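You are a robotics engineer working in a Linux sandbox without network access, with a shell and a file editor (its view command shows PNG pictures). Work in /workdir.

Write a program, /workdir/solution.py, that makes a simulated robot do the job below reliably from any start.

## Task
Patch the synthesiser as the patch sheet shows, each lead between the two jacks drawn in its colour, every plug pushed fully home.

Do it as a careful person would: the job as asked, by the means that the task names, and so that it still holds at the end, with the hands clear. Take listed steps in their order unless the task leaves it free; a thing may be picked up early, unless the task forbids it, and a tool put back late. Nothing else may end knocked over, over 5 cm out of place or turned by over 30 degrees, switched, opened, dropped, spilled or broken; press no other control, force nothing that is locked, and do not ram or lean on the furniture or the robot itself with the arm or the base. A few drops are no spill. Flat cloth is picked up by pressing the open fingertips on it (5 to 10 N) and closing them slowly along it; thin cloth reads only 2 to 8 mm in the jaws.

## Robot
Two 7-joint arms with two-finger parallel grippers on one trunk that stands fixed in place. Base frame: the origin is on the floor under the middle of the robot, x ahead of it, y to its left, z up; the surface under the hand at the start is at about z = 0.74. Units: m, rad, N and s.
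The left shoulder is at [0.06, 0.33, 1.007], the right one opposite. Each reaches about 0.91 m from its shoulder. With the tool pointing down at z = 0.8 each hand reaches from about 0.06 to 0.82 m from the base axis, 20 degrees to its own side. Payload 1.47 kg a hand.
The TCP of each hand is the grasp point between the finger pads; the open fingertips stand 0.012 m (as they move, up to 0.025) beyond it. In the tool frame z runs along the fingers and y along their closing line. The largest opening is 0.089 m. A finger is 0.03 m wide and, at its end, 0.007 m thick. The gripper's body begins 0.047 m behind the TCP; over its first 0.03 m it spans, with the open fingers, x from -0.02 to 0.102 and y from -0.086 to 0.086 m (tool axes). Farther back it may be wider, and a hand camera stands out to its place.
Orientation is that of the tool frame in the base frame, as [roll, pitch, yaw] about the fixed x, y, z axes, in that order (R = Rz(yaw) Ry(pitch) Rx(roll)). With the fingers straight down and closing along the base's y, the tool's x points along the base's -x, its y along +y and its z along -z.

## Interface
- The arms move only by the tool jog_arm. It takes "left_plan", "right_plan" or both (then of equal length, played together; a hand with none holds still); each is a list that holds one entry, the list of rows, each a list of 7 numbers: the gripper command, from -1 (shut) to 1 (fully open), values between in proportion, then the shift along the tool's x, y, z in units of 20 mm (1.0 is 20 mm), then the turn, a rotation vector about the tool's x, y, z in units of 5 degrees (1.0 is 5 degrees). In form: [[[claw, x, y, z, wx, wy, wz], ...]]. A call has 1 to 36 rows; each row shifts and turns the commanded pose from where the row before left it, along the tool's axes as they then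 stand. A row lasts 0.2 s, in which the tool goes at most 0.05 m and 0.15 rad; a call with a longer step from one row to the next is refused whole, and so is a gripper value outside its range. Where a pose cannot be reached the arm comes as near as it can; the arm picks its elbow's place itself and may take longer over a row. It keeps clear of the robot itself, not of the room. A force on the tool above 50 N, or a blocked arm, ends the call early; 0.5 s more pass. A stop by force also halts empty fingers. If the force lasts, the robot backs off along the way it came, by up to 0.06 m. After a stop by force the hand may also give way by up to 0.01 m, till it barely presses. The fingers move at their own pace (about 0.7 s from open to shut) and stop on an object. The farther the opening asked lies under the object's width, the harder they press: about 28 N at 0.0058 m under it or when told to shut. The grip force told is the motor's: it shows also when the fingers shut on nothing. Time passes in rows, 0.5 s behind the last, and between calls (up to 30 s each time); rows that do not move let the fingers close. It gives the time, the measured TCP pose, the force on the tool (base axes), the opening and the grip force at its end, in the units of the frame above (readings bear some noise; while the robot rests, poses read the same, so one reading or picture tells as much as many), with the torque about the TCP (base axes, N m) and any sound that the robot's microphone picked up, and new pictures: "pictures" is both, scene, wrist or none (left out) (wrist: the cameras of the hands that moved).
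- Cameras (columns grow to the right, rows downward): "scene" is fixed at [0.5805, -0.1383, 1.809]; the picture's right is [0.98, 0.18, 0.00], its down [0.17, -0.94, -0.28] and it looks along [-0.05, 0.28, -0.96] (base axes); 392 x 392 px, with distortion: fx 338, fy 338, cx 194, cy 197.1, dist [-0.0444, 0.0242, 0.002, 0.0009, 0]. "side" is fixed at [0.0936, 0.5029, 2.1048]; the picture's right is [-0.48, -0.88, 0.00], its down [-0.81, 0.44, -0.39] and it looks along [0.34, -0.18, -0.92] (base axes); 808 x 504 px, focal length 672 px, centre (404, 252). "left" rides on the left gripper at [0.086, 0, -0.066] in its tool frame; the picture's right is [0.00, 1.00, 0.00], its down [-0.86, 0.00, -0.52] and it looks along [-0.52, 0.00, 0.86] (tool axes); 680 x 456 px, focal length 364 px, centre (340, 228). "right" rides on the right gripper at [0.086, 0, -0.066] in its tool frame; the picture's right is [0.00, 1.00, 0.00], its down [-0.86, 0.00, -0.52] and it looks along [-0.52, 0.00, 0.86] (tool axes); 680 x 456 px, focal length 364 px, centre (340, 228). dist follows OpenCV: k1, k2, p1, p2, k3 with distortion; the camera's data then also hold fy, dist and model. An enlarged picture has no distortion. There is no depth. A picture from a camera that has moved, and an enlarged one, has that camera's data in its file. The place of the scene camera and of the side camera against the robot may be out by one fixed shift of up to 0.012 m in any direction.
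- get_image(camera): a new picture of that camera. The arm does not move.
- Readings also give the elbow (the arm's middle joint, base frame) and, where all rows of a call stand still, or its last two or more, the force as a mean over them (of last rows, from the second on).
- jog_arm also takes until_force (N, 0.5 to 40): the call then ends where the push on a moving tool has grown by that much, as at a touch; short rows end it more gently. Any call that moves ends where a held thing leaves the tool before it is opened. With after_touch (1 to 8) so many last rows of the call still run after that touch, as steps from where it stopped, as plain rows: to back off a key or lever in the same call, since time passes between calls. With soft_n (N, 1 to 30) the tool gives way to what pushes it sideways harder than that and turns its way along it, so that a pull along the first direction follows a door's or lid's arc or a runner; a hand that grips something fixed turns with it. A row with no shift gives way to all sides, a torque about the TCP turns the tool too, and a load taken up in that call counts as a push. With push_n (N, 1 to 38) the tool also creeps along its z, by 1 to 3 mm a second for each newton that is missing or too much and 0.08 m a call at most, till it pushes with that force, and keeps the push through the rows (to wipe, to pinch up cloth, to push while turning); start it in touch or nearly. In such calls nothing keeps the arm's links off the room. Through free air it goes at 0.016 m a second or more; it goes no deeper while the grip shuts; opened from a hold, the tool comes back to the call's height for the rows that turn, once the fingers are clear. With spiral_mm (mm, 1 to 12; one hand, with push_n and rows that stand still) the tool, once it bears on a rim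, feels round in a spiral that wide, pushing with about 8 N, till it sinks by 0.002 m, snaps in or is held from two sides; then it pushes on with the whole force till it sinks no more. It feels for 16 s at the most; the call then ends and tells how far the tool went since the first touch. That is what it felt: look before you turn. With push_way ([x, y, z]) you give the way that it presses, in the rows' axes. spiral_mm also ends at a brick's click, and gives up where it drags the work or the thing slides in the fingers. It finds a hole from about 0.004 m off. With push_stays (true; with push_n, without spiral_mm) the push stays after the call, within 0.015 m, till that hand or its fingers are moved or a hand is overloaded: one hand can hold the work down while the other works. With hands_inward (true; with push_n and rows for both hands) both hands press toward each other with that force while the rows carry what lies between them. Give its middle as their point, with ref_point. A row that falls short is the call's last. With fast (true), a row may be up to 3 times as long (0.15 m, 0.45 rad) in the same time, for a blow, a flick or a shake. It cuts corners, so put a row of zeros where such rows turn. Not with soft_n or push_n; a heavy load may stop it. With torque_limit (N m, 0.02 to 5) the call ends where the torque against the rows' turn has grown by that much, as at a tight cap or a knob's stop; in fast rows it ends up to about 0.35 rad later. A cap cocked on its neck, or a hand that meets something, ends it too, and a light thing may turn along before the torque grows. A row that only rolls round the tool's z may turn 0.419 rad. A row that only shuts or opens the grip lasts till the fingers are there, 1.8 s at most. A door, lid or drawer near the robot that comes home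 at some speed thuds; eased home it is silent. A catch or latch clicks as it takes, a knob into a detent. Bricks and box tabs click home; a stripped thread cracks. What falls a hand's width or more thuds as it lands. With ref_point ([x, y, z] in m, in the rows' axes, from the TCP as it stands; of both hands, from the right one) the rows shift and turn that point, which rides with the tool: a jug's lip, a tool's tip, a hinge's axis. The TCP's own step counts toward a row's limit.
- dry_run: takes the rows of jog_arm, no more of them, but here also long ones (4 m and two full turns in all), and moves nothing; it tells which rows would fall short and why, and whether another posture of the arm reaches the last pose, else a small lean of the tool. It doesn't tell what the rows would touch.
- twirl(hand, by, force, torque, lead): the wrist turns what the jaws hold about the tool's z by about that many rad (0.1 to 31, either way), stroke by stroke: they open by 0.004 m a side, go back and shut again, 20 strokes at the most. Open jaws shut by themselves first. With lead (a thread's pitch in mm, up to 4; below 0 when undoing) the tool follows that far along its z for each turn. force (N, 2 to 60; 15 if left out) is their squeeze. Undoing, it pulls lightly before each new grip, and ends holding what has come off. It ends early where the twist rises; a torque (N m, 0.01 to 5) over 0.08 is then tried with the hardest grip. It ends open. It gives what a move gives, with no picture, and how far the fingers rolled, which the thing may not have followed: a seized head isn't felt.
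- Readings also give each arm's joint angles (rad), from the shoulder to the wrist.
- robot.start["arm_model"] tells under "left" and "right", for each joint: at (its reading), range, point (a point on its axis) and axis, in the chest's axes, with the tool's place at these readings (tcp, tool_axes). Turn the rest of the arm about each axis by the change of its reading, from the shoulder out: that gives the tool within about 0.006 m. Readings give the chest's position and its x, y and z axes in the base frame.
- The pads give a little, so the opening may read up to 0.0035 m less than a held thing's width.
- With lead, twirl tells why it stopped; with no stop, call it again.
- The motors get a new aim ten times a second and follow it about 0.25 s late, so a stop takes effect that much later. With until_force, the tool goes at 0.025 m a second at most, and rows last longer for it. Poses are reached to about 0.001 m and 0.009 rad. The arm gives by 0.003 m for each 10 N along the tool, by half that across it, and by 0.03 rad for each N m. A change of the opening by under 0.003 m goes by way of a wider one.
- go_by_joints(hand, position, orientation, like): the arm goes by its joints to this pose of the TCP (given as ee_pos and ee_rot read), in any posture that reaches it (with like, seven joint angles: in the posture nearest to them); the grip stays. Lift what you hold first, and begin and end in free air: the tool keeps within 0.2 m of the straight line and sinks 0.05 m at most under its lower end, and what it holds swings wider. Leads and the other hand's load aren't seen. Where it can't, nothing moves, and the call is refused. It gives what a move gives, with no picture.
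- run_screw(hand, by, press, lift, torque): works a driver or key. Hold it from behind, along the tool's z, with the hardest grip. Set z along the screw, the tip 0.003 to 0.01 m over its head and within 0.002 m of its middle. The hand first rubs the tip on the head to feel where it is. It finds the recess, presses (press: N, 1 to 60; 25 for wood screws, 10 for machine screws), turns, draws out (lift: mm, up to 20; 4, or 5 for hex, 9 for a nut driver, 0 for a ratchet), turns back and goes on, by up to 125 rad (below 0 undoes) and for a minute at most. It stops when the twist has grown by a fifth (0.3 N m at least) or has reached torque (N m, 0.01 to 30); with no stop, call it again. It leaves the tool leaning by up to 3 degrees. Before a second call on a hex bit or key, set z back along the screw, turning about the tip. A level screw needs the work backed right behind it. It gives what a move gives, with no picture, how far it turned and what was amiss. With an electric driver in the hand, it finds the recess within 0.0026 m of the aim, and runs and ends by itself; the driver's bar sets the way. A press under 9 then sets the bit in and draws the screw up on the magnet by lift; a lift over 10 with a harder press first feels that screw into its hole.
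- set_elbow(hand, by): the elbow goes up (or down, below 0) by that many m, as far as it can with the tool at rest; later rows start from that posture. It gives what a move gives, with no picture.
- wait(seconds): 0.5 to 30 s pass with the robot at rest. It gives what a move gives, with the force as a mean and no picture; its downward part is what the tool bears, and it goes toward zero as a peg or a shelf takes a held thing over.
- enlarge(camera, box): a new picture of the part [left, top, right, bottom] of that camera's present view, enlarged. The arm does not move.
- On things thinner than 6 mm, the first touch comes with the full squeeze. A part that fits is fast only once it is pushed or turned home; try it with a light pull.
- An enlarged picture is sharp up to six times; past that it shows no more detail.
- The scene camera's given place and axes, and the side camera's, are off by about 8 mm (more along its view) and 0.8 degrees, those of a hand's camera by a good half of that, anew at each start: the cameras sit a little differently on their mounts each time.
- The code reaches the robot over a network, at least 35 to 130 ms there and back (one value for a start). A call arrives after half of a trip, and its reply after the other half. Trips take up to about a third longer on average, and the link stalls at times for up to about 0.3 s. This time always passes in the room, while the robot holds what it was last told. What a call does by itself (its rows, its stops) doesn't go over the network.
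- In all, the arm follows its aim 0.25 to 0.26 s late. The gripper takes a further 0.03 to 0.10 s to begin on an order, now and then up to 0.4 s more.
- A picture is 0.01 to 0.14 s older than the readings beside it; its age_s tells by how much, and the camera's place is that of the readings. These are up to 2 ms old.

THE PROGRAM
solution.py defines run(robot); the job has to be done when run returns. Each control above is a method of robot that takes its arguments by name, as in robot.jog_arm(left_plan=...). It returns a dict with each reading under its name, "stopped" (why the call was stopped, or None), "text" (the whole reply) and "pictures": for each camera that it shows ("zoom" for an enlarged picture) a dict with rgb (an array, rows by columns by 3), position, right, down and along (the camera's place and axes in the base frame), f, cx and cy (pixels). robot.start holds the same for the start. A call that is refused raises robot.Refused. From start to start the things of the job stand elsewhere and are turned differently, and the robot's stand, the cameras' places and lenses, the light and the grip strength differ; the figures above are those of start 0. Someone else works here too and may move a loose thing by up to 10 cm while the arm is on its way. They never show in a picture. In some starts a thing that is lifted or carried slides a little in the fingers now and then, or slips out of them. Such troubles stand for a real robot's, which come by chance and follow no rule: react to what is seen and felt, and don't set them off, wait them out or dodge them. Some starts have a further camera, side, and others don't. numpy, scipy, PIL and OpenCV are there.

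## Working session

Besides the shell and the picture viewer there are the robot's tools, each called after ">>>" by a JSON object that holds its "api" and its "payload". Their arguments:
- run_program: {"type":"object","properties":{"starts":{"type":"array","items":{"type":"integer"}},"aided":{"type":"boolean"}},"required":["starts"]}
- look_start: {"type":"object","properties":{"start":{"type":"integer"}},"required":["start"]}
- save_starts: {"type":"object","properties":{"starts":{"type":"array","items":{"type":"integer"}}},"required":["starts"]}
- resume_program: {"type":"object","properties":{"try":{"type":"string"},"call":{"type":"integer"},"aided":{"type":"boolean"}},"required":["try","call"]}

Start 0 reads:
time_s: 0.0
left_ee_pos: [0.4672, 0.4233, 1.0288]
left_ee_rot: [-3.142, 0.0, -3.141]
left_force: [0.6, 0.0, 0.7]
left_moment: [-0.01, -0.01, -0.01]
left_grip_width: 0.0886
left_finger_force: 0.0
left_joint angles: [-0.661, -0.223, 0.394, 2.079, 0.089, 1.271, 2.84]
left_elbow: [0.0596, 0.3038, 1.304]
right_ee_pos: [0.4618, -0.0314, 1.0024]
right_ee_rot: [3.141, 0.0, 3.142]
right_force: [0.2, 1.1, 0.0]
right_moment: [0.0, 0.01, -0.01]
right_grip_width: 0.0888
right_finger_force: 0.1
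right_joint angles: [0.365, 0.086, 0.284, 1.841, -0.026, 1.218, -2.484]
right_elbow: [0.1251, -0.2902, 1.2944]
chest position: [0.0, -0.0, 1.0069]
chest axes: [[1.0, 0.0004, 0.0], [-0.0004, 1.0, 0.0], [0.0, 0.0, 1.0]]
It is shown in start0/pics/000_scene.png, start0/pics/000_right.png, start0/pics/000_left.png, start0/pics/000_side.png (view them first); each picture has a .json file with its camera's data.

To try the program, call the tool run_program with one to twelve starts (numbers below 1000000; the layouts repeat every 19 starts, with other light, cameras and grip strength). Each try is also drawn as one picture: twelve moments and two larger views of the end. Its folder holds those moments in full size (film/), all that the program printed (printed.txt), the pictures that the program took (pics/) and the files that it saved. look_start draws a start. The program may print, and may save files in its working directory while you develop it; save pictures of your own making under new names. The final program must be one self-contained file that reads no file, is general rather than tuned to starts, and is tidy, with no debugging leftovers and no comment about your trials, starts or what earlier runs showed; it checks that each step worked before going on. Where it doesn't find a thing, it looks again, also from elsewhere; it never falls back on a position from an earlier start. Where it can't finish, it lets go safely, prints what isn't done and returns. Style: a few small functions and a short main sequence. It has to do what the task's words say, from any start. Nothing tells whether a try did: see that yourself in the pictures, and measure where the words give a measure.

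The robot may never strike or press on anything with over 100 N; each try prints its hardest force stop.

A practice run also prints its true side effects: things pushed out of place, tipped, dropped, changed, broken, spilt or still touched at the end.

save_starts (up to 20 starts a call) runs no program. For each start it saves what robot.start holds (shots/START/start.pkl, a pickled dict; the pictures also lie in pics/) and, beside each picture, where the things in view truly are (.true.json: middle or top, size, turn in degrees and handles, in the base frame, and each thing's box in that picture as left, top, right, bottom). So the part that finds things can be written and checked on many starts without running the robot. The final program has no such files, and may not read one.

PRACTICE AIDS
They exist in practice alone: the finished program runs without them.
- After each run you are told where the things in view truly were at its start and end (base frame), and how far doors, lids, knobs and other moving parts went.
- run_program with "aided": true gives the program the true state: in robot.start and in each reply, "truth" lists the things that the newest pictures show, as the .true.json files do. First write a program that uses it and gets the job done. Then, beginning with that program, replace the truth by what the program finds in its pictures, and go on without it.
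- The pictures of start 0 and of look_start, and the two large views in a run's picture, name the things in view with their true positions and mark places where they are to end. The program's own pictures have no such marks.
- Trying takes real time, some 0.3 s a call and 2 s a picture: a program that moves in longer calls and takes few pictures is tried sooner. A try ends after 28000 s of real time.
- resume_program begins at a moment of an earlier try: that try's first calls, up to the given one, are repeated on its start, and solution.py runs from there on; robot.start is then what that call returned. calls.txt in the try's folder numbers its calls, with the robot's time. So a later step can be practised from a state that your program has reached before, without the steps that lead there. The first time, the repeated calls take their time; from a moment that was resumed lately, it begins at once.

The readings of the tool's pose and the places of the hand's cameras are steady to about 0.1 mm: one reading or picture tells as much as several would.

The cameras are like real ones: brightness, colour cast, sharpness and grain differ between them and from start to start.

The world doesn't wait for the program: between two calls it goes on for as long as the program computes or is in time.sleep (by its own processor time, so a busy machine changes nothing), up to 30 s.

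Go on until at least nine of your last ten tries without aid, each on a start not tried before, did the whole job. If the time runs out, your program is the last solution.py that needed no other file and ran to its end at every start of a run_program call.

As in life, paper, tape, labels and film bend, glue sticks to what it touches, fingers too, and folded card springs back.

```bash
cd /workdir; ls -laR . | head -50; cat start0/pics/*.json; nproc; free -g; python3 -c "import cv2, scipy, numpy; print(cv2.__version__, scipy.__version__, numpy.__version__)"
```

```text
.:
total 16
drwxr-xr-x  4 agent agent 4096 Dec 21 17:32 .
drwxr-xr-x 22 root  root  4096 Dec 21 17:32 ..
drwxr-xr-x  2 agent agent 4096 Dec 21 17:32 pics
drwxr-xr-x  3 agent agent 4096 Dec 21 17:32 start0

./pics:
total 8
drwxr-xr-x 2 agent agent 4096 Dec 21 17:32 .
drwxr-xr-x 4 agent agent 4096 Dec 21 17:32 ..

./start0:
total 12
drwxr-xr-x 3 agent agent 4096 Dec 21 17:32 .
drwxr-xr-x 4 agent agent 4096 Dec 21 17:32 ..
drwxr-xr-x 2 agent agent 4096 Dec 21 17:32 pics

./start0/pics:
total 1540
drwxr-xr-x 2 agent agent   4096 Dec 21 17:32 .
drwxr-xr-x 3 agent agent   4096 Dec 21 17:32 ..
-rw-r--r-- 1 agent agent    195 Jan  1  1970 000_left.json
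-rw-r--r-- 1 agent agent 394978 Jan  1  1970 000_left.png
-rw-r--r-- 1 agent agent    194 Jan  1  1970 000_right.json
-rw-r--r-- 1 agent agent 373620 Jan  1  1970 000_right.png
-rw-r--r-- 1 agent agent    273 Jan  1  1970 000_scene.json
-rw-r--r-- 1 agent agent 223539 Jan  1  1970 000_scene.png
-rw-r--r-- 1 agent agent    195 Jan  1  1970 000_side.json
-rw-r--r-- 1 agent agent 549035 Jan  1  1970 000_side.png
{"position": [0.3805, 0.4233, 1.0942], "right": [-0.0018, 1.0, 0.0012], "down": [0.8557, 0.0009, 0.5176], "along": [0.5176, 0.0019, -0.8557], "f": 363.8, "cx": 340.0, "cy": 228.0, "age_s": 0.052}{"position": [0.3753, -0.0312, 1.0694], "right": [-0.0015, 1.0, 0.0006], "down": [0.8554, 0.0009, 0.518], "along": [0.518, 0.0013, -0.8554], "f": 363.8, "cx": 340.0, "cy": 228.0, "age_s": 0.025}{"position": [0.5805, -0.1383, 1.809], "right": [0.9844, 0.176, 0.0], "down": [0.1687, -0.9436, -0.2848], "along": [-0.0501, 0.2803, -0.9586], "f": 338.0, "cx": 194.0, "cy": 197.1, "fy": 338.0, "dist": [-0.0444, 0.0242, 0.002, 0.0009, 0], "model": "radial", "age_s": 0.045}{"position": [0.0936, 0.5029, 2.1048], "right": [-0.477, -0.8789, 0.0], "down": [-0.8107, 0.44, -0.3863], "along": [0.3395, -0.1843, -0.9224], "f": 672.5, "cx": 404.0, "cy": 252.0, "age_s": 0.04}2
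               total        used        free      shared  buff/cache   available
Mem:               3           0           3           0           0           3
Swap:              0           0           0
4.12.0 1.16.1 2.3.5
```

View /workdir/start0/pics/000_scene.png

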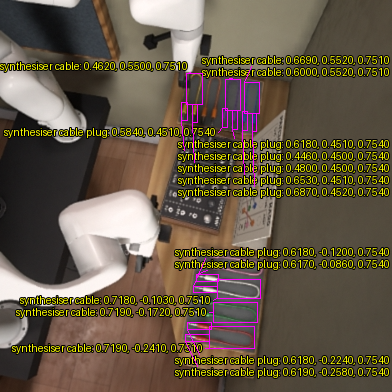

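View /workdir/start0/pics/000_right.png

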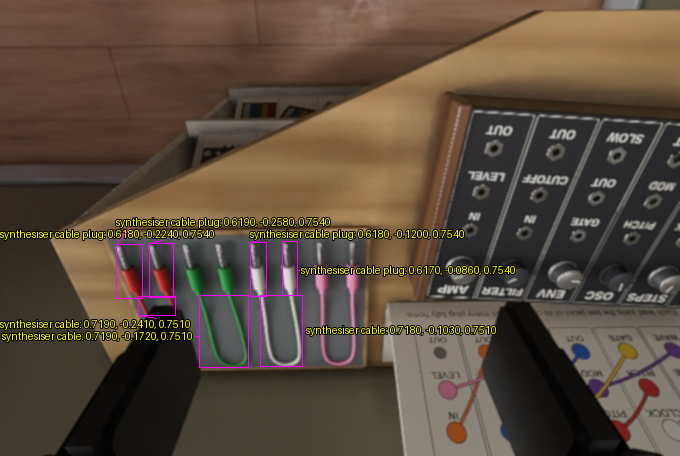

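View /workdir/start0/pics/000_left.png

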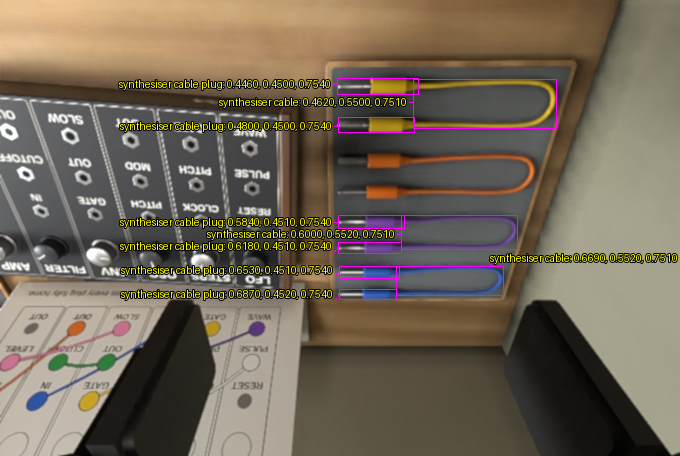

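View /workdir/start0/pics/000_side.png

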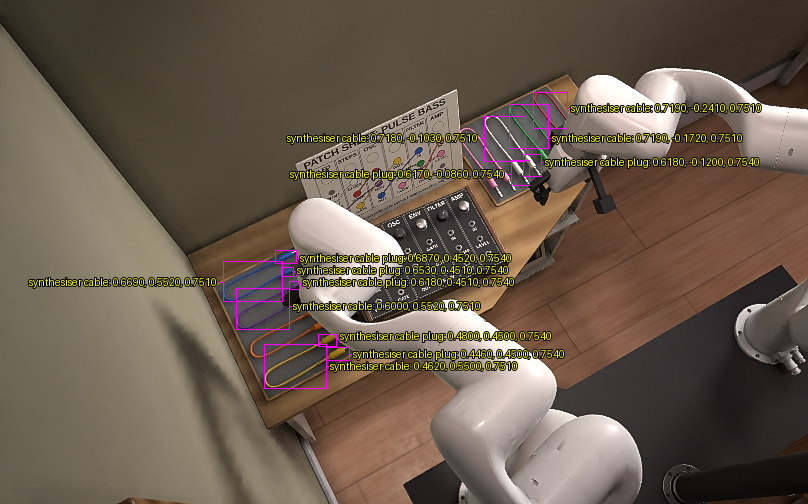

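>>> {"api": "save_starts", "payload": {"starts": [0,1,2,3,4,5,6,7,8,9,10,11,12,13,14,15,16,17,18]}}

```text
shots/0: start.pkl, pics/000_scene.true.json, pics/000_right.true.json, pics/000_left.true.json, pics/000_side.true.json
shots/1: start.pkl, pics/000_scene.true.json, pics/000_right.true.json, pics/000_left.true.json, pics/000_side.true.json
shots/2: start.pkl, pics/000_scene.true.json, pics/000_right.true.json, pics/000_left.true.json, pics/000_side.true.json
shots/3: start.pkl, pics/000_scene.true.json, pics/000_right.true.json, pics/000_left.true.json, pics/000_side.true.json
shots/4: start.pkl, pics/000_scene.true.json, pics/000_right.true.json, pics/000_left.true.json, pics/000_side.true.json
shots/5: start.pkl, pics/000_scene.true.json, pics/000_right.true.json, pics/000_left.true.json, pics/000_side.true.json
shots/6: start.pkl, pics/000_scene.true.json, pics/000_right.true.json, pics/000_left.true.json, pics/000_side.true.json
shots/7: start.pkl, pics/000_scene.true.json, pics/000_right.true.json, pics/000_left.true.json, pics/000_side.true.json
shots/8: start.pkl, pics/000_scene.true.json, pics/000_right.true.json, pics/000_left.true.json, pics/000_side.true.json
shots/9: start.pkl, pics/000_scene.true.json, pics/000_right.true.json, pics/000_left.true.json, pics/000_side.true.json
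shots/10: start.pkl, pics/000_scene.true.json, pics/000_right.true.json, pics/000_left.true.json, pics/000_side.true.json
shots/11: start.pkl, pics/000_scene.true.json, pics/000_right.true.json, pics/000_left.true.json, pics/000_side.true.json
shots/12: start.pkl, pics/000_scene.true.json, pics/000_right.true.json, pics/000_left.true.json, pics/000_side.true.json
shots/13: start.pkl, pics/000_scene.true.json, pics/000_right.true.json, pics/000_left.true.json, pics/000_side.true.json
shots/14: start.pkl, pics/000_scene.true.json, pics/000_right.true.json, pics/000_left.true.json, pics/000_side.true.json
shots/15: start.pkl, pics/000_scene.true.json, pics/000_right.true.json, pics/000_left.true.json, pics/000_side.true.json
shots/16: start.pkl, pics/000_scene.true.json, pics/000_right.true.json, pics/000_left.true.json, pics/000_side.true.json
shots/17: start.pkl, pics/000_scene.true.json, pics/000_right.true.json, pics/000_left.true.json, pics/000_side.true.json
shots/18: start.pkl, pics/000_scene.true.json, pics/000_right.true.json, pics/000_left.true.json, pics/000_side.true.json
```

```bash
cd /workdir; ls shots/0 shots/0/pics; cat shots/0/pics/000_scene.true.json; echo; python3 -c "
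import pickle, pprint
s=pickle.load(open('shots/0/start.pkl','rb'))
for k,v in s.items():
    if k=='pictures':
        for c,p in v.items(): print(c,{a:(b.shape if a=='rgb' else b) for a,b in p.items()})
    else: print(k, v)
"
```

```text
shots/0:
pics
start.pkl

shots/0/pics:
000_left.json
000_left.png
000_left.true.json
000_right.json
000_right.png
000_right.true.json
000_scene.json
000_scene.png
000_scene.true.json
000_side.json
000_side.png
000_side.true.json
{"time_s": 0.0, "things": [{"name": "synthesiser cable", "centre": [0.718, -0.103, 0.751], "corners": [[0.65, -0.086, 0.754], [0.651, -0.12, 0.754], [0.773, -0.115, 0.75], [0.773, -0.089, 0.75]], "top_z": 0.754, "box": [217, 279, 260, 298]}, {"name": "synthesiser cable plug", "centre": [0.617, -0.086, 0.754], "size": [0.013, 0.013, 0.07], "yaw": -90.0, "tilt": 90, "foot_top_z": [0.748, 0.761], "box": [196, 274, 218, 281]}, {"name": "synthesiser cable plug", "centre": [0.618, -0.12, 0.754], "size": [0.013, 0.013, 0.07], "yaw": -90.0, "tilt": 90, "foot_top_z": [0.748, 0.761], "box": [193, 286, 217, 292]}, {"name": "synthesiser cable", "centre": [0.6, 0.552, 0.751], "corners": [[0.587, 0.607, 0.75], [0.584, 0.484, 0.754], [0.617, 0.484, 0.754], [0.612, 0.607, 0.75]], "top_z": 0.754, "box": [225, 79, 240, 110]}, {"name": "synthesiser cable plug", "centre": [0.584, 0.451, 0.754], "size": [0.013, 0.013, 0.07], "yaw": 0.0, "tilt": 90, "foot_top_z": [0.748, 0.761], "box": [222, 108, 227, 127]}, {"name": "synthesiser cable plug", "centre": [0.618, 0.451, 0.754], "size": [0.013, 0.013, 0.07], "yaw": 0.0, "tilt": 90, "foot_top_z": [0.748, 0.761], "box": [232, 110, 237, 129]}, {"name": "synthesiser cable", "centre": [0.719, -0.241, 0.751], "corners": [[0.651, -0.224, 0.754], [0.652, -0.258, 0.754], [0.774, -0.253, 0.75],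 [0.774, -0.227, 0.75]], "top_z": 0.754, "box": [209, 326, 254, 348]}, {"name": "synthesiser cable plug", "centre": [0.618, -0.224, 0.754], "size": [0.013, 0.013, 0.07], "yaw": -90.0, "tilt": 90, "foot_top_z": [0.748, 0.761], "box": [187, 322, 211, 329]}, {"name": "synthesiser cable plug", "centre": [0.619, -0.258, 0.754], "size": [0.013, 0.013, 0.07], "yaw": -90.0, "tilt": 90, "foot_top_z": [0.748, 0.761], "box": [185, 334, 209, 341]}, {"name": "synthesiser cable", "centre": [0.462, 0.55, 0.751], "corners": [[0.449, 0.606, 0.75], [0.446, 0.483, 0.754], [0.479, 0.483, 0.754], [0.474, 0.606, 0.75]], "top_z": 0.754, "box": [186, 73, 202, 104]}, {"name": "synthesiser cable plug", "centre": [0.446, 0.45, 0.754], "size": [0.013, 0.013, 0.07], "yaw": 0.0, "tilt": 90, "foot_top_z": [0.748, 0.761], "box": [181, 102, 187, 120]}, {"name": "synthesiser cable plug", "centre": [0.48, 0.45, 0.754], "size": [0.013, 0.013, 0.07], "yaw": 0.0, "tilt": 90, "foot_top_z": [0.748, 0.761], "box": [192, 104, 197, 122]}, {"name": "synthesiser cable", "centre": [0.669, 0.552, 0.751], "corners": [[0.656, 0.607, 0.75], [0.653, 0.484, 0.754], [0.686, 0.485, 0.754], [0.681, 0.608, 0.75]], "top_z": 0.754, "box": [244, 82, 259, 113]}, {"name": "synthesiser cable plug", "centre": [0.653, 0.451, 0.754], "size": [0.013, 0.013, 0.07], "yaw": 0.0, "tilt": 90, "foot_top_z": [0.748, 0.761], "box": [242, 111, 247, 130]}, {"name": "synthesiser cable plug", "centre": [0.687, 0.452, 0.754], "size": [0.013, 0.013, 0.07], "yaw": 0.0, "tilt": 90, "foot_top_z": [0.748, 0.761], "box": [252, 113, 256, 131]}, {"name": "synthesiser cable", "centre": [0.719, -0.172, 0.751], "corners": [[0.651, -0.155, 0.754], [0.651, -0.189, 0.754], [0.774, -0.184, 0.75], [0.774, -0.158, 0.75]], "top_z": 0.754, "box": [213, 302, 257, 322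]}]}
stopped None
text time_s: 0.0
left_ee_pos: [0.4672, 0.4233, 1.0288]
left_ee_rot: [-3.142, 0.0, -3.141]
left_force: [0.6, 0.0, 0.7]
left_moment: [-0.01, -0.01, -0.01]
left_grip_width: 0.0886
left_finger_force: 0.0
left_joint angles: [-0.661, -0.223, 0.394, 2.079, 0.089, 1.271, 2.84]
left_elbow: [0.0596, 0.3038, 1.304]
right_ee_pos: [0.4618, -0.0314, 1.0024]
right_ee_rot: [3.141, 0.0, 3.142]
right_force: [0.2, 1.1, 0.0]
right_moment: [0.0, 0.01, -0.01]
right_grip_width: 0.0888
right_finger_force: 0.1
right_joint angles: [0.365, 0.086, 0.284, 1.841, -0.026, 1.218, -2.484]
right_elbow: [0.1251, -0.2902, 1.2944]
chest position: [0.0, -0.0, 1.0069]
chest axes: [[1.0, 0.0004, 0.0], [-0.0004, 1.0, 0.0], [0.0, 0.0, 1.0]]
time_s 0.0
left_ee_pos [0.4672, 0.4233, 1.0288]
left_ee_rot [-3.142, 0.0, -3.141]
left_force [0.6, 0.0, 0.7]
left_moment [-0.01, -0.01, -0.01]
left_grip_width 0.0886
left_finger_force 0.0
left_joint angles [-0.661, -0.223, 0.394, 2.079, 0.089, 1.271, 2.84]
left_elbow [0.0596, 0.3038, 1.304]
right_ee_pos [0.4618, -0.0314, 1.0024]
right_ee_rot [3.141, 0.0, 3.142]
right_force [0.2, 1.1, 0.0]
right_moment [0.0, 0.01, -0.01]
right_grip_width 0.0888
right_finger_force 0.1
right_joint angles [0.365, 0.086, 0.284, 1.841, -0.026, 1.218, -2.484]
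right_elbow [0.1251, -0.2902, 1.2944]
chest position [0.0, -0.0, 1.0069]
chest axes [[1.0, 0.0004, 0.0], [-0.0004, 1.0, 0.0], [0.0, 0.0, 1.0]]
scene {'position': array([ 0.5805, -0.1383,  1.809 ]), 'right': array([0.9844, 0.176 , 0.    ]), 'down': array([ 0.1687, -0.9436, -0.2848]), 'along': array([-0.0501,  0.2803, -0.9586]), 'f': 338.0, 'cx': 194.0, 'cy': 197.1, 'fy': 338.0, 'dist': array([-0.0444,  0.0242,  0.002 ,  0.0009,  0.    ]), 'model': 'radial', 'age_s': 0.045, 'rgb': (392, 392, 3)}
right {'position': array([ 0.3753, -0.0312,  1.0694]), 'right': array([-1.5e-03,  1.0e+00,  6.0e-04]), 'down': array([0.8554, 0.0009, 0.518 ]), 'along': array([ 0.518 ,  0.0013, -0.8554]), 'f': 363.8, 'cx': 340.0, 'cy': 228.0, 'age_s': 0.025, 'rgb': (456, 680, 3)}
left {'position': array([0.3805, 0.4233, 1.0942]), 'right': array([-0.0018,  1.    ,  0.0012]), 'down': array([0.8557, 0.0009, 0.5176]), 'along': array([ 0.5176,  0.0019, -0.8557]), 'f': 363.8, 'cx': 340.0, 'cy': 228.0, 'age_s': 0.052, 'rgb': (456, 680, 3)}
side {'position': array([0.0936, 0.5029, 2.1048]), 'right': array([-0.477 , -0.8789,  0.    ]), 'down': array([-0.8107,  0.44  , -0.3863]), 'along': array([ 0.3395, -0.1843, -0.9224]), 'f': 672.5, 'cx': 404.0, 'cy': 252.0, 'age_s': 0.04, 'rgb': (504, 808, 3)}
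arm_model {'left': {'at': [-0.66148, -0.22323, 0.39532, 2.07921, 0.08936, 1.27008, 2.84052], 'range': [[-3.05433, 3.05433], [-2.02458, 2.05949], [-3.05433, 3.05433], [-0.05236, 3.15905], [-3.05433, 3.05433], [-1.65806, 3.10669], [-3.05433, 3.05433]], 'point': [[0.06, 0.33, 0.0], [0.06, 0.33, 0.0], [0.0088, 0.2902, 0.2857], [0.0585, 0.3032, 0.2965], [0.3948, 0.4006, 0.2687], [0.3948, 0.4006, 0.2687], [0.4673, 0.4232, 0.1717]], 'axis': [[0.0, 0.0, -1.0], [-0.6143, 0.7891, 0.0], [0.1747, 0.136, -0.9752], [-0.2706, 0.9589, 0.0852], [-0.912, -0.2837, 0.2963], [-0.297, 0.9549, 0.0], [0.0001, 0.0, 1.0]], 'slides': [False, False, False, False, False, False, False], 'tcp': [0.4673, 0.4232, 0.0219], 'tool_axes': [[-1.0, -0.0005, 0.0001], [-0.0005, 1.0, 0.0], [-0.0001, 0.0, -1.0]]}, 'right': {'at': [0.36512, 0.085, 0.28501, 1.84185, -0.02583, 1.21824, -2.48378], 'range': [[-3.05433, 3.05433], [-2.02458, 2.05949], [-3.05433, 3.05433], [-0.05236, 3.15905], [-3.05433, 3.05433], [-1.65806, 3.10669], [-3.05433, 3.05433]], 'point': [[0.06, -0.33, 0.0], [0.06, -0.33, 0.0], [0.0832, -0.3211, 0.2919], [0.1248, -0.2894, 0.2877], [0.4015, -0.078, 0.2421], [0.4015, -0.078, 0.2421], [0.4617, -0.0316, 0.1451]], 'axis': [[0.0, 0.0, 1.0], [-0.3571, 0.9341, 0.0], [0.0792, 0.0303, 0.9964], [-0.6044, 0.7963, 0.0239], [0.7425, 0.574, -0.3453], [-0.6117, 0.7911, -0.0004], [0.0002, -0.0004, -1.0]], 'slides': [False, False, False, False, False, False, False], 'tcp': [0.4617, -0.0316, -0.0047], 'tool_axes': [[-1.0, -0.0003, -0.0002], [-0.0003, 1.0, -0.0004], [0.0002, -0.0004, -1.0]]}}
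```

```bash
cd /workdir; mkdir -p v; cat > mont.py <<'E'
import cv2, numpy as np, sys
def mont(ims, cols, out, labels=None):
    h=max(i.shape[0] for i in ims); w=max(i.shape[1] for i in ims)
    rows=(len(ims)+cols-1)//cols
    M=np.zeros((rows*h,cols*w,3),np.uint8)
    for k,i in enumerate(ims):
        r,c=divmod(k,cols)
        M[r*h:r*h+i.shape[0],c*w:c*w+i.shape[1]]=i
        if labels: cv2.putText(M,str(labels[k]),(c*w+4,r*h+18),0,0.6,(0,255,255),2)
    cv2.imwrite(out,M)
E
python3 -c "
from mont import *
mont([cv2.imread(f'shots/{i}/pics/000_scene.png') for i in range(19)],5,'v/scene.png',list(range(19)))
mont([cv2.imread(f'shots/{i}/pics/000_side.png') for i in range(9)],3,'v/side.png',list(range(19)))
"
```

```text
(no output)
```

View /workdir/v/scene.png

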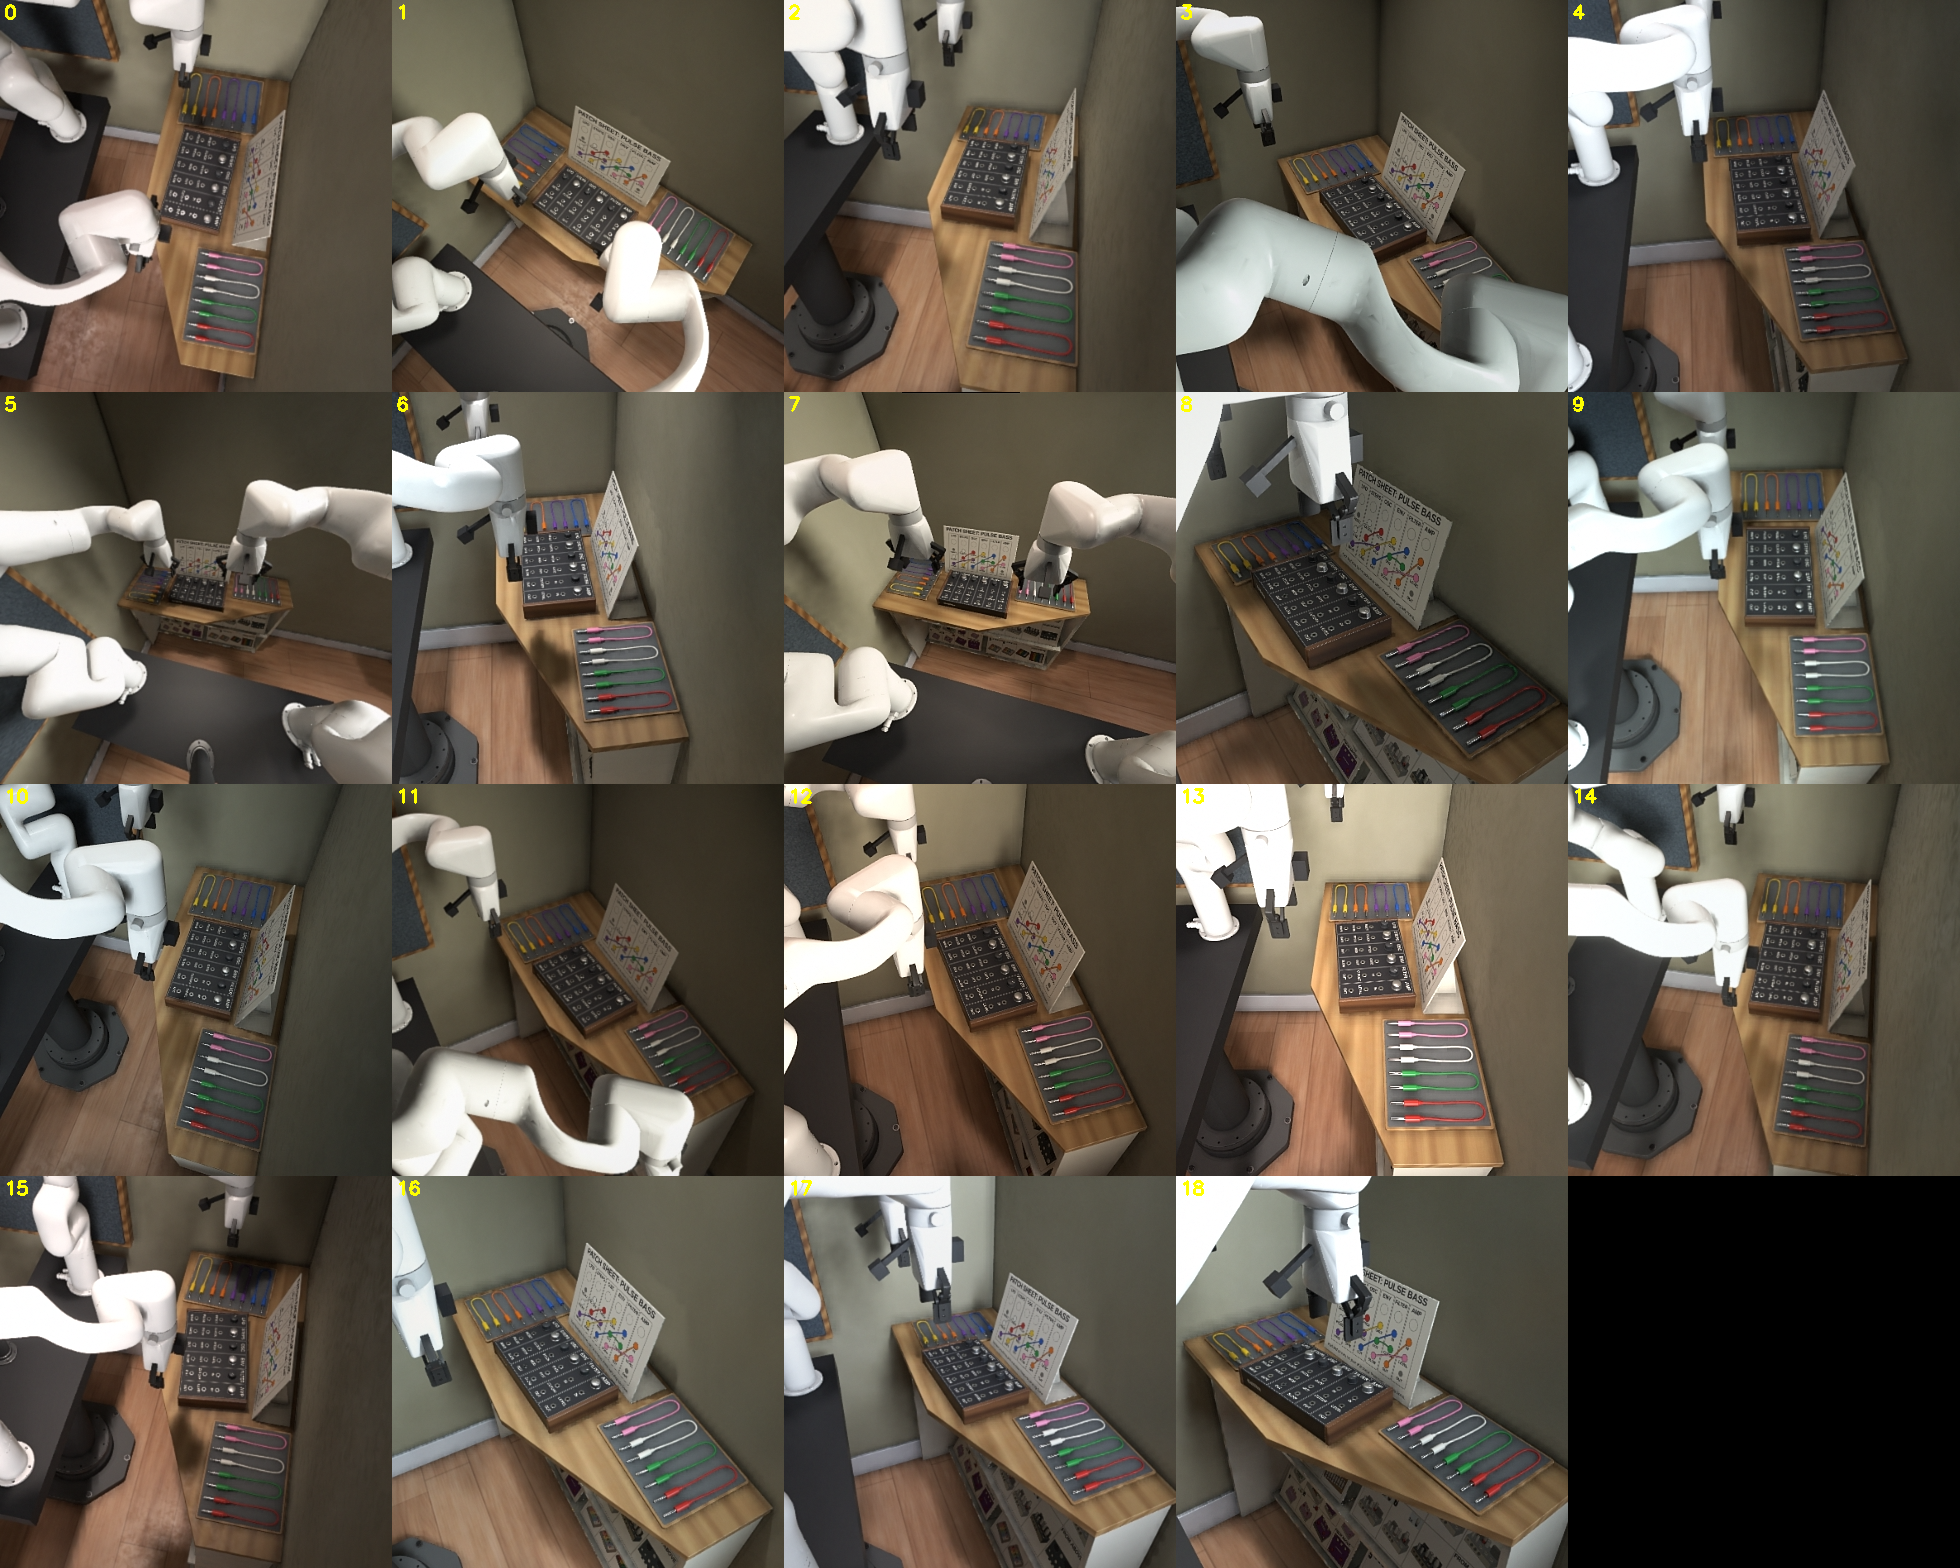

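View /workdir/v/side.png

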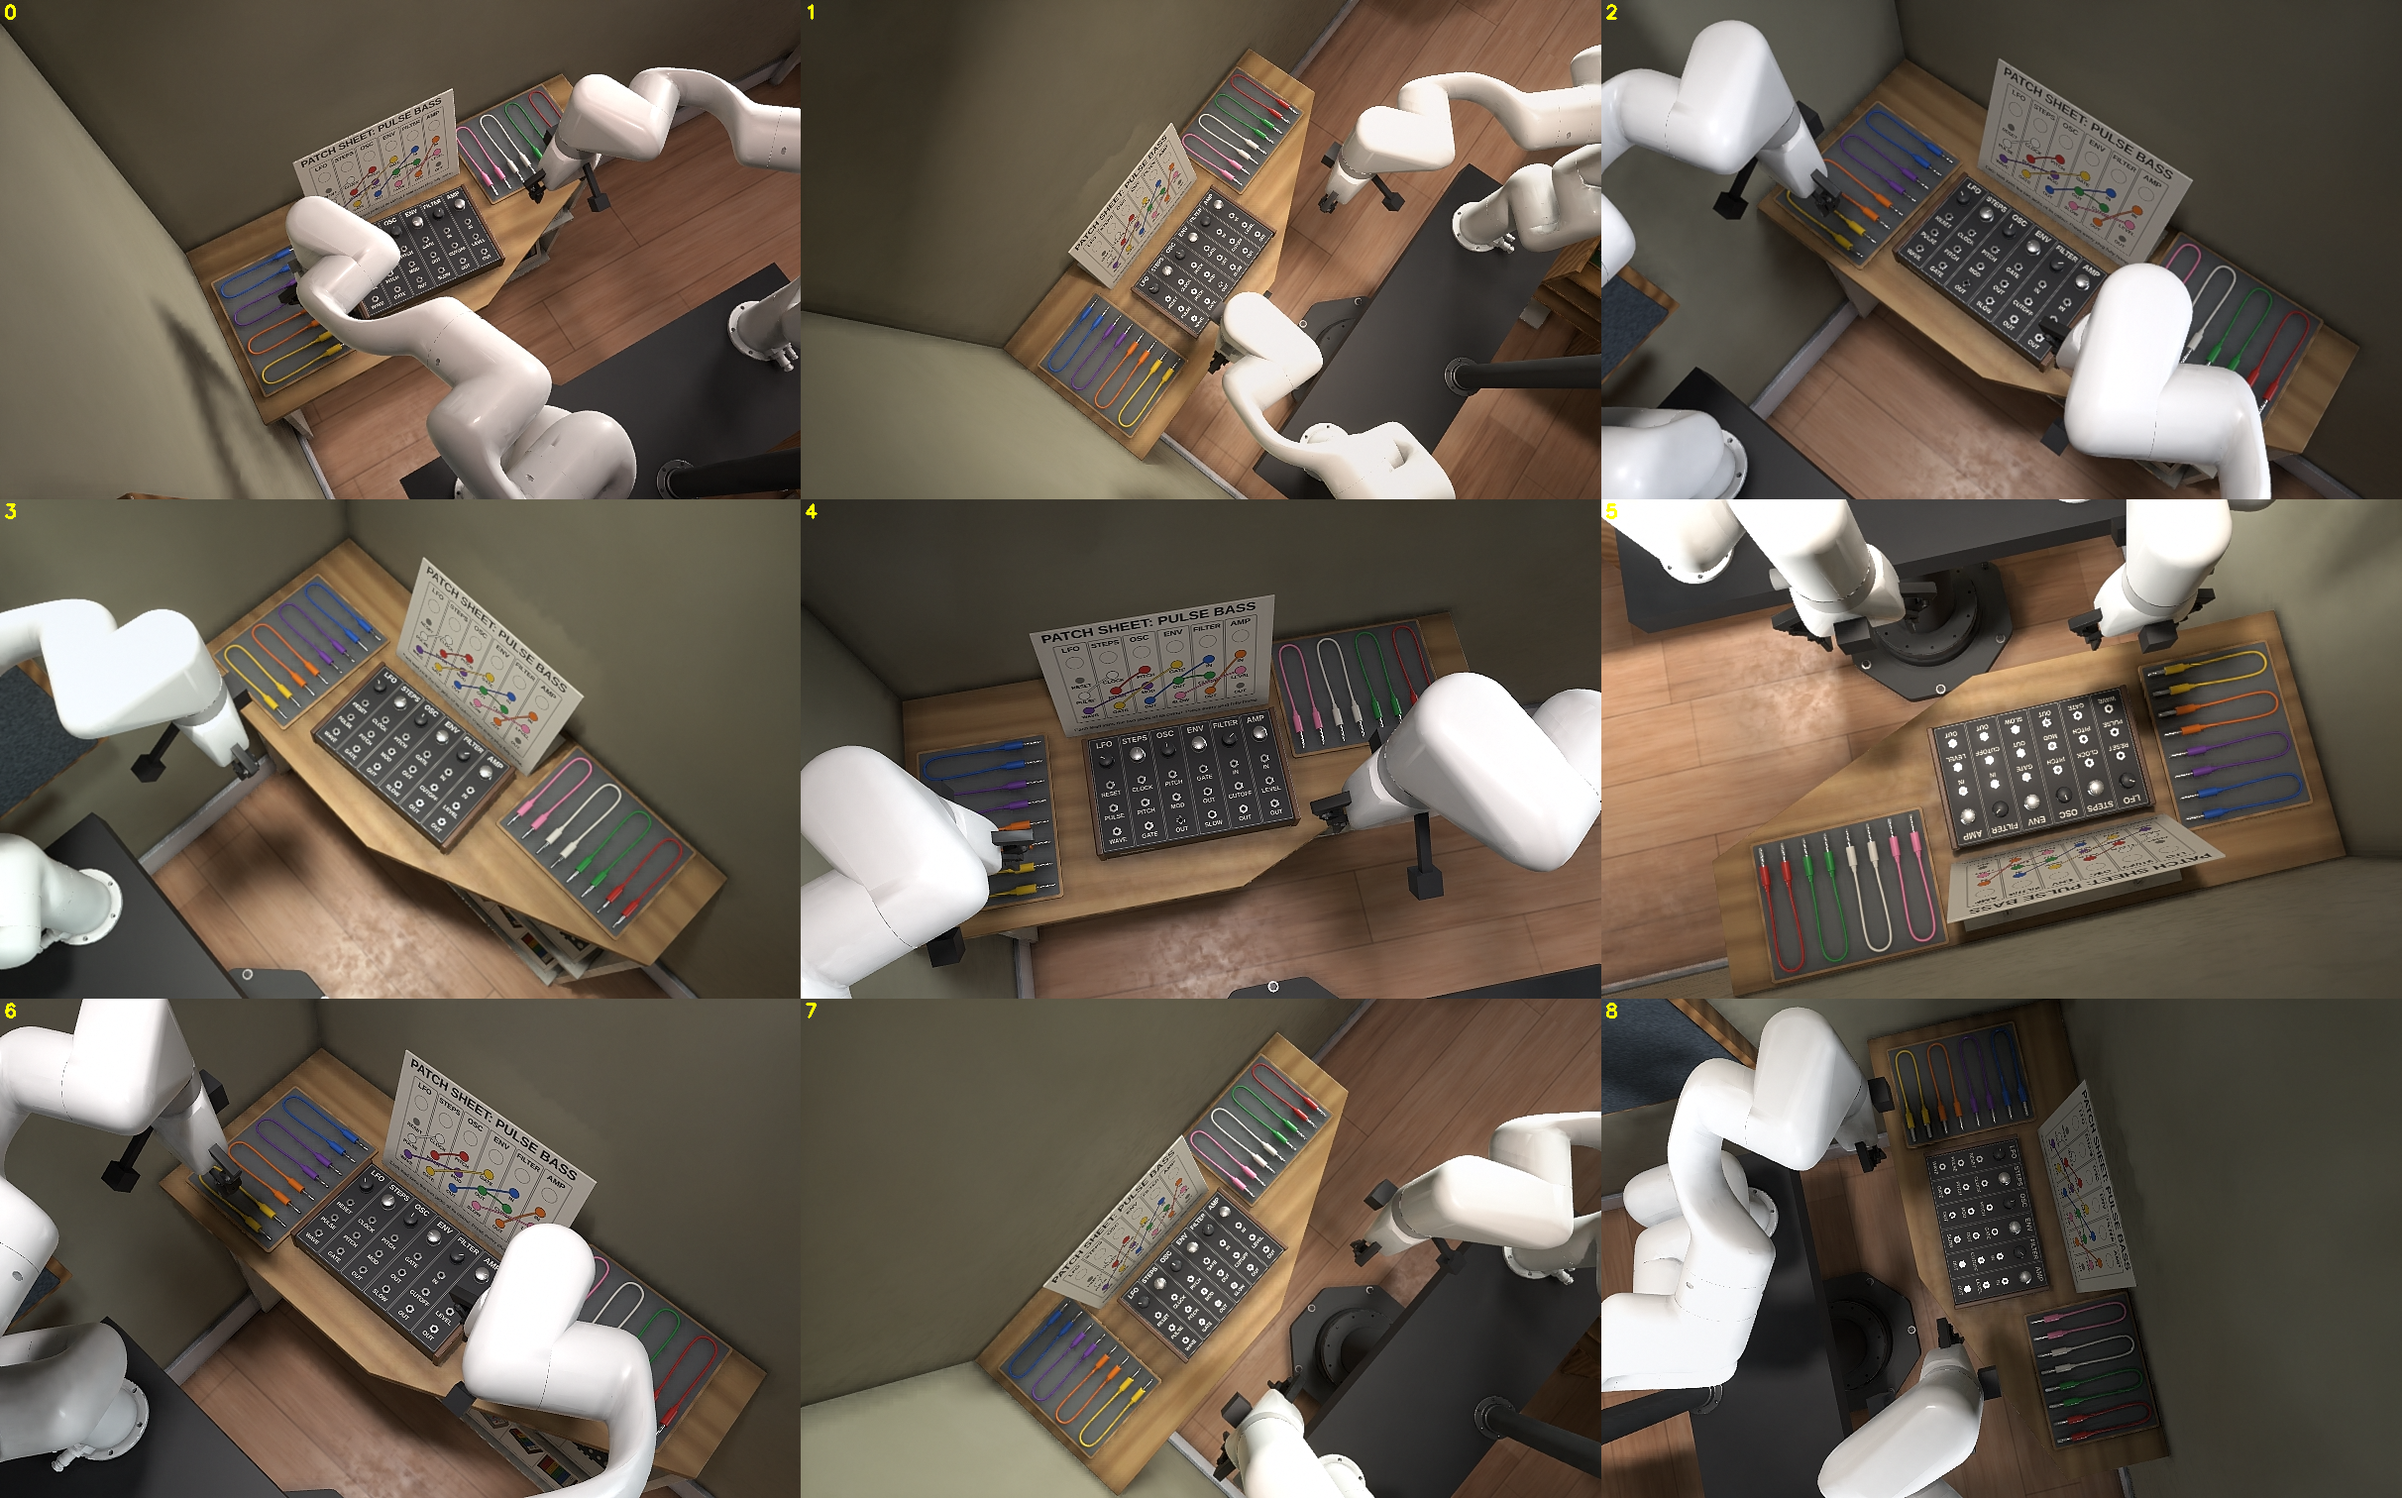

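```bash
cd /workdir; python3 -c "
import json,glob,pickle
names=set()
for i in range(19):
    s=pickle.load(open(f'shots/{i}/start.pkl','rb'))
    th={}
    for f in glob.glob(f'shots/{i}/pics/*.true.json'):
        for t in json.load(open(f))['things']:
            names.add(t['name'])
            th[(t['name'],tuple(t.get('centre',[0])))]=t
    print(i,s['left_ee_pos'],s['left_ee_rot'],s['right_ee_pos'],s['right_ee_rot'],s['chest position'],list(s['pictures']))
    pl=sorted([(k[1],t['yaw']) for k,t in th.items() if 'plug' in k[0]],key=lambda a:a[0][1])
    print('   ',len(pl),pl[0],pl[-1], [k for k in th if 'cable' not in k[0]])
print(names)
"
python3 -c "
from mont import *
mont([cv2.imread(f'shots/{i}/pics/000_{c}.png') for i in range(6) for c in ('right','left')],3,'v/w.png',[f'{i}{c}' for i in range(6) for c in 'rl'])
"
```

```text
0 [0.4672, 0.4233, 1.0288] [-3.142, 0.0, -3.141] [0.4618, -0.0314, 1.0024] [3.141, 0.0, 3.142] [0.0, -0.0, 1.0069] ['scene', 'right', 'left', 'side']
    10 ((0.619, -0.258, 0.754), -90.0) ((0.687, 0.452, 0.754), 0.0) []
1 [0.3742, 0.2724, 1.0695] [-3.141, 0.0, -3.141] [0.3835, -0.0786, 1.0609] [-3.141, 0.0, -3.141] [-0.0001, 0.0, 1.0069] ['scene', 'right', 'left', 'side']
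    10 ((0.617, -0.305, 0.754), -90.0) ((0.691, 0.403, 0.754), 1.0) []
2 [0.4436, 0.3896, 1.0233] [-3.141, 0.0, 3.141] [0.4564, -0.077, 1.0494] [-3.142, 0.0, 3.142] [0.0001, -0.0, 1.007] ['scene', 'right', 'left', 'side']
    10 ((0.675, -0.302, 0.754), -90.0) ((0.469, 0.405, 0.754), -2.0) []
3 [0.3927, 0.2449, 1.0708] [-3.141, 0.0, -3.141] [0.5086, -0.5857, 0.9985] [3.141, 0.0, 3.141] [-0.0001, -0.0, 1.0071] ['scene', 'right', 'left', 'side']
    10 ((0.717, -0.305, 0.754), -90.0) ((0.772, 0.396, 0.754), 1.0) []
4 [0.4098, 0.3959, 1.1049] [3.141, 0.0, 3.141] [0.3884, -0.0507, 1.1013] [-3.141, 0.0, 3.142] [-0.0, -0.0001, 1.0071] ['scene', 'right', 'left', 'side']
    10 ((0.617, -0.305, 0.754), -90.0) ((0.468, 0.404, 0.754), -1.0) []
5 [0.4359, 0.2833, 1.0115] [3.141, 0.0, -3.141] [0.3906, -0.0278, 1.0884] [3.141, 0.0, -3.141] [-0.0001, -0.0001, 1.0072] ['scene', 'right', 'left', 'side']
    10 ((0.617, -0.305, 0.754), -90.0) ((0.479, 0.394, 0.754), 0.0) []
6 [0.3838, 0.3475, 1.0679] [3.142, 0.0, -3.142] [0.4548, -0.0847, 1.0205] [3.141, 0.0, 3.142] [0.0002, 0.0, 1.0069] ['scene', 'right', 'left', 'side']
    10 ((0.619, -0.308, 0.754), -90.0) ((0.675, 0.39, 0.754), 0.0) []
7 [0.3543, 0.2977, 1.0929] [3.141, 0.0, -3.141] [0.3888, -0.0464, 1.0517] [3.141, 0.0, 3.141] [0.0001, -0.0001, 1.0069] ['scene', 'right', 'left', 'side']
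    10 ((0.617, -0.255, 0.754), -90.0) ((0.522, 0.454, 0.754), -1.0) []
8 [0.4042, 0.349, 1.0698] [3.142, 0.0, 3.141] [0.4612, -0.0354, 1.1007] [-3.142, -0.001, -3.14] [-0.0001, 0.0001, 1.007] ['scene', 'right', 'left', 'side']
    10 ((0.617, -0.255, 0.754), -90.0) ((0.675, 0.44, 0.754), 0.0) []
9 [0.4418, 0.2994, 1.0322] [-3.142, 0.0, 3.141] [0.4611, -0.0392, 1.1051] [3.141, 0.0, -3.142] [0.0001, 0.0001, 1.007] ['scene', 'right', 'left', 'side']
    10 ((0.667, -0.305, 0.754), -90.0) ((0.546, 0.407, 0.754), -1.0) []
10 [0.3793, 0.2652, 1.1061] [3.141, 0.0, 3.141] [0.5127, -0.0459, 1.0456] [3.141, 0.0, -3.141] [-0.0001, -0.0, 1.007] ['scene', 'right', 'left', 'side']
    10 ((0.675, -0.31, 0.754), -89.0) ((0.725, 0.39, 0.754), 0.0) []
11 [0.3927, 0.2449, 1.0673] [3.141, 0.0, -3.14] [0.4075, -0.5292, 1.0579] [3.141, 0.0, 3.141] [0.0002, 0.0001, 1.0068] ['scene', 'right', 'left', 'side']
    10 ((0.717, -0.305, 0.754), -90.0) ((0.775, 0.39, 0.754), 0.0) []
12 [0.4382, 0.3302, 0.9995] [-3.141, 0.0, -3.141] [0.3754, -0.111, 1.1042] [-3.141, 0.0, 3.141] [0.0, -0.0, 1.0071] ['scene', 'right', 'left', 'side']
    10 ((0.667, -0.355, 0.754), -90.0) ((0.73, 0.347, 0.754), 1.0) []
13 [0.4559, 0.4455, 1.0674] [3.141, 0.0, -3.141] [0.3868, -0.0633, 1.0822] [-3.141, 0.0, -3.141] [-0.0, 0.0001, 1.007] ['scene', 'right', 'left', 'side']
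    10 ((0.617, -0.305, 0.754), -90.0) ((0.669, 0.405, 0.754), 1.0) []
14 [0.3646, 0.3497, 1.0872] [-3.141, 0.0, -3.141] [0.4521, -0.0991, 0.9993] [3.141, 0.0, 3.141] [0.0001, -0.0, 1.0071] ['scene', 'right', 'left', 'side']
    10 ((0.617, -0.305, 0.754), -90.0) ((0.675, 0.405, 0.754), 2.0) []
15 [0.5404, 0.387, 0.9989] [3.142, 0.0, -3.141] [0.4453, -0.1266, 1.0381] [-3.141, 0.0, -3.141] [0.0002, -0.0001, 1.007] ['scene', 'right', 'left', 'side']
    10 ((0.617, -0.355, 0.754), -90.0) ((0.419, 0.354, 0.754), -4.0) []
16 [0.3805, 0.2633, 1.0728] [3.142, 0.0, 3.141] [0.3856, -0.0695, 1.078] [3.141, 0.0, -3.141] [-0.0, 0.0001, 1.007] ['scene', 'right', 'left', 'side']
    10 ((0.717, -0.355, 0.754), -90.0) ((0.793, 0.355, 0.754), 2.0) []
17 [0.4037, 0.3495, 1.0686] [-3.14, 0.002, -3.141] [0.3882, -0.0518, 1.0968] [3.142, 0.0, -3.142] [0.0, -0.0001, 1.0069] ['scene', 'right', 'left', 'side']
    10 ((0.617, -0.305, 0.754), -90.0) ((0.466, 0.402, 0.754), -2.0) []
18 [0.4115, 0.3771, 1.0731] [3.142, 0.0, -3.142] [0.4558, -0.0807, 1.0506] [-3.141, 0.0, -3.14] [0.0001, 0.0, 1.007] ['scene', 'right', 'left', 'side']
    10 ((0.617, -0.305, 0.754), -90.0) ((0.694, 0.399, 0.754), 1.0) []
{'synthesiser cable plug', 'synthesiser cable'}
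```

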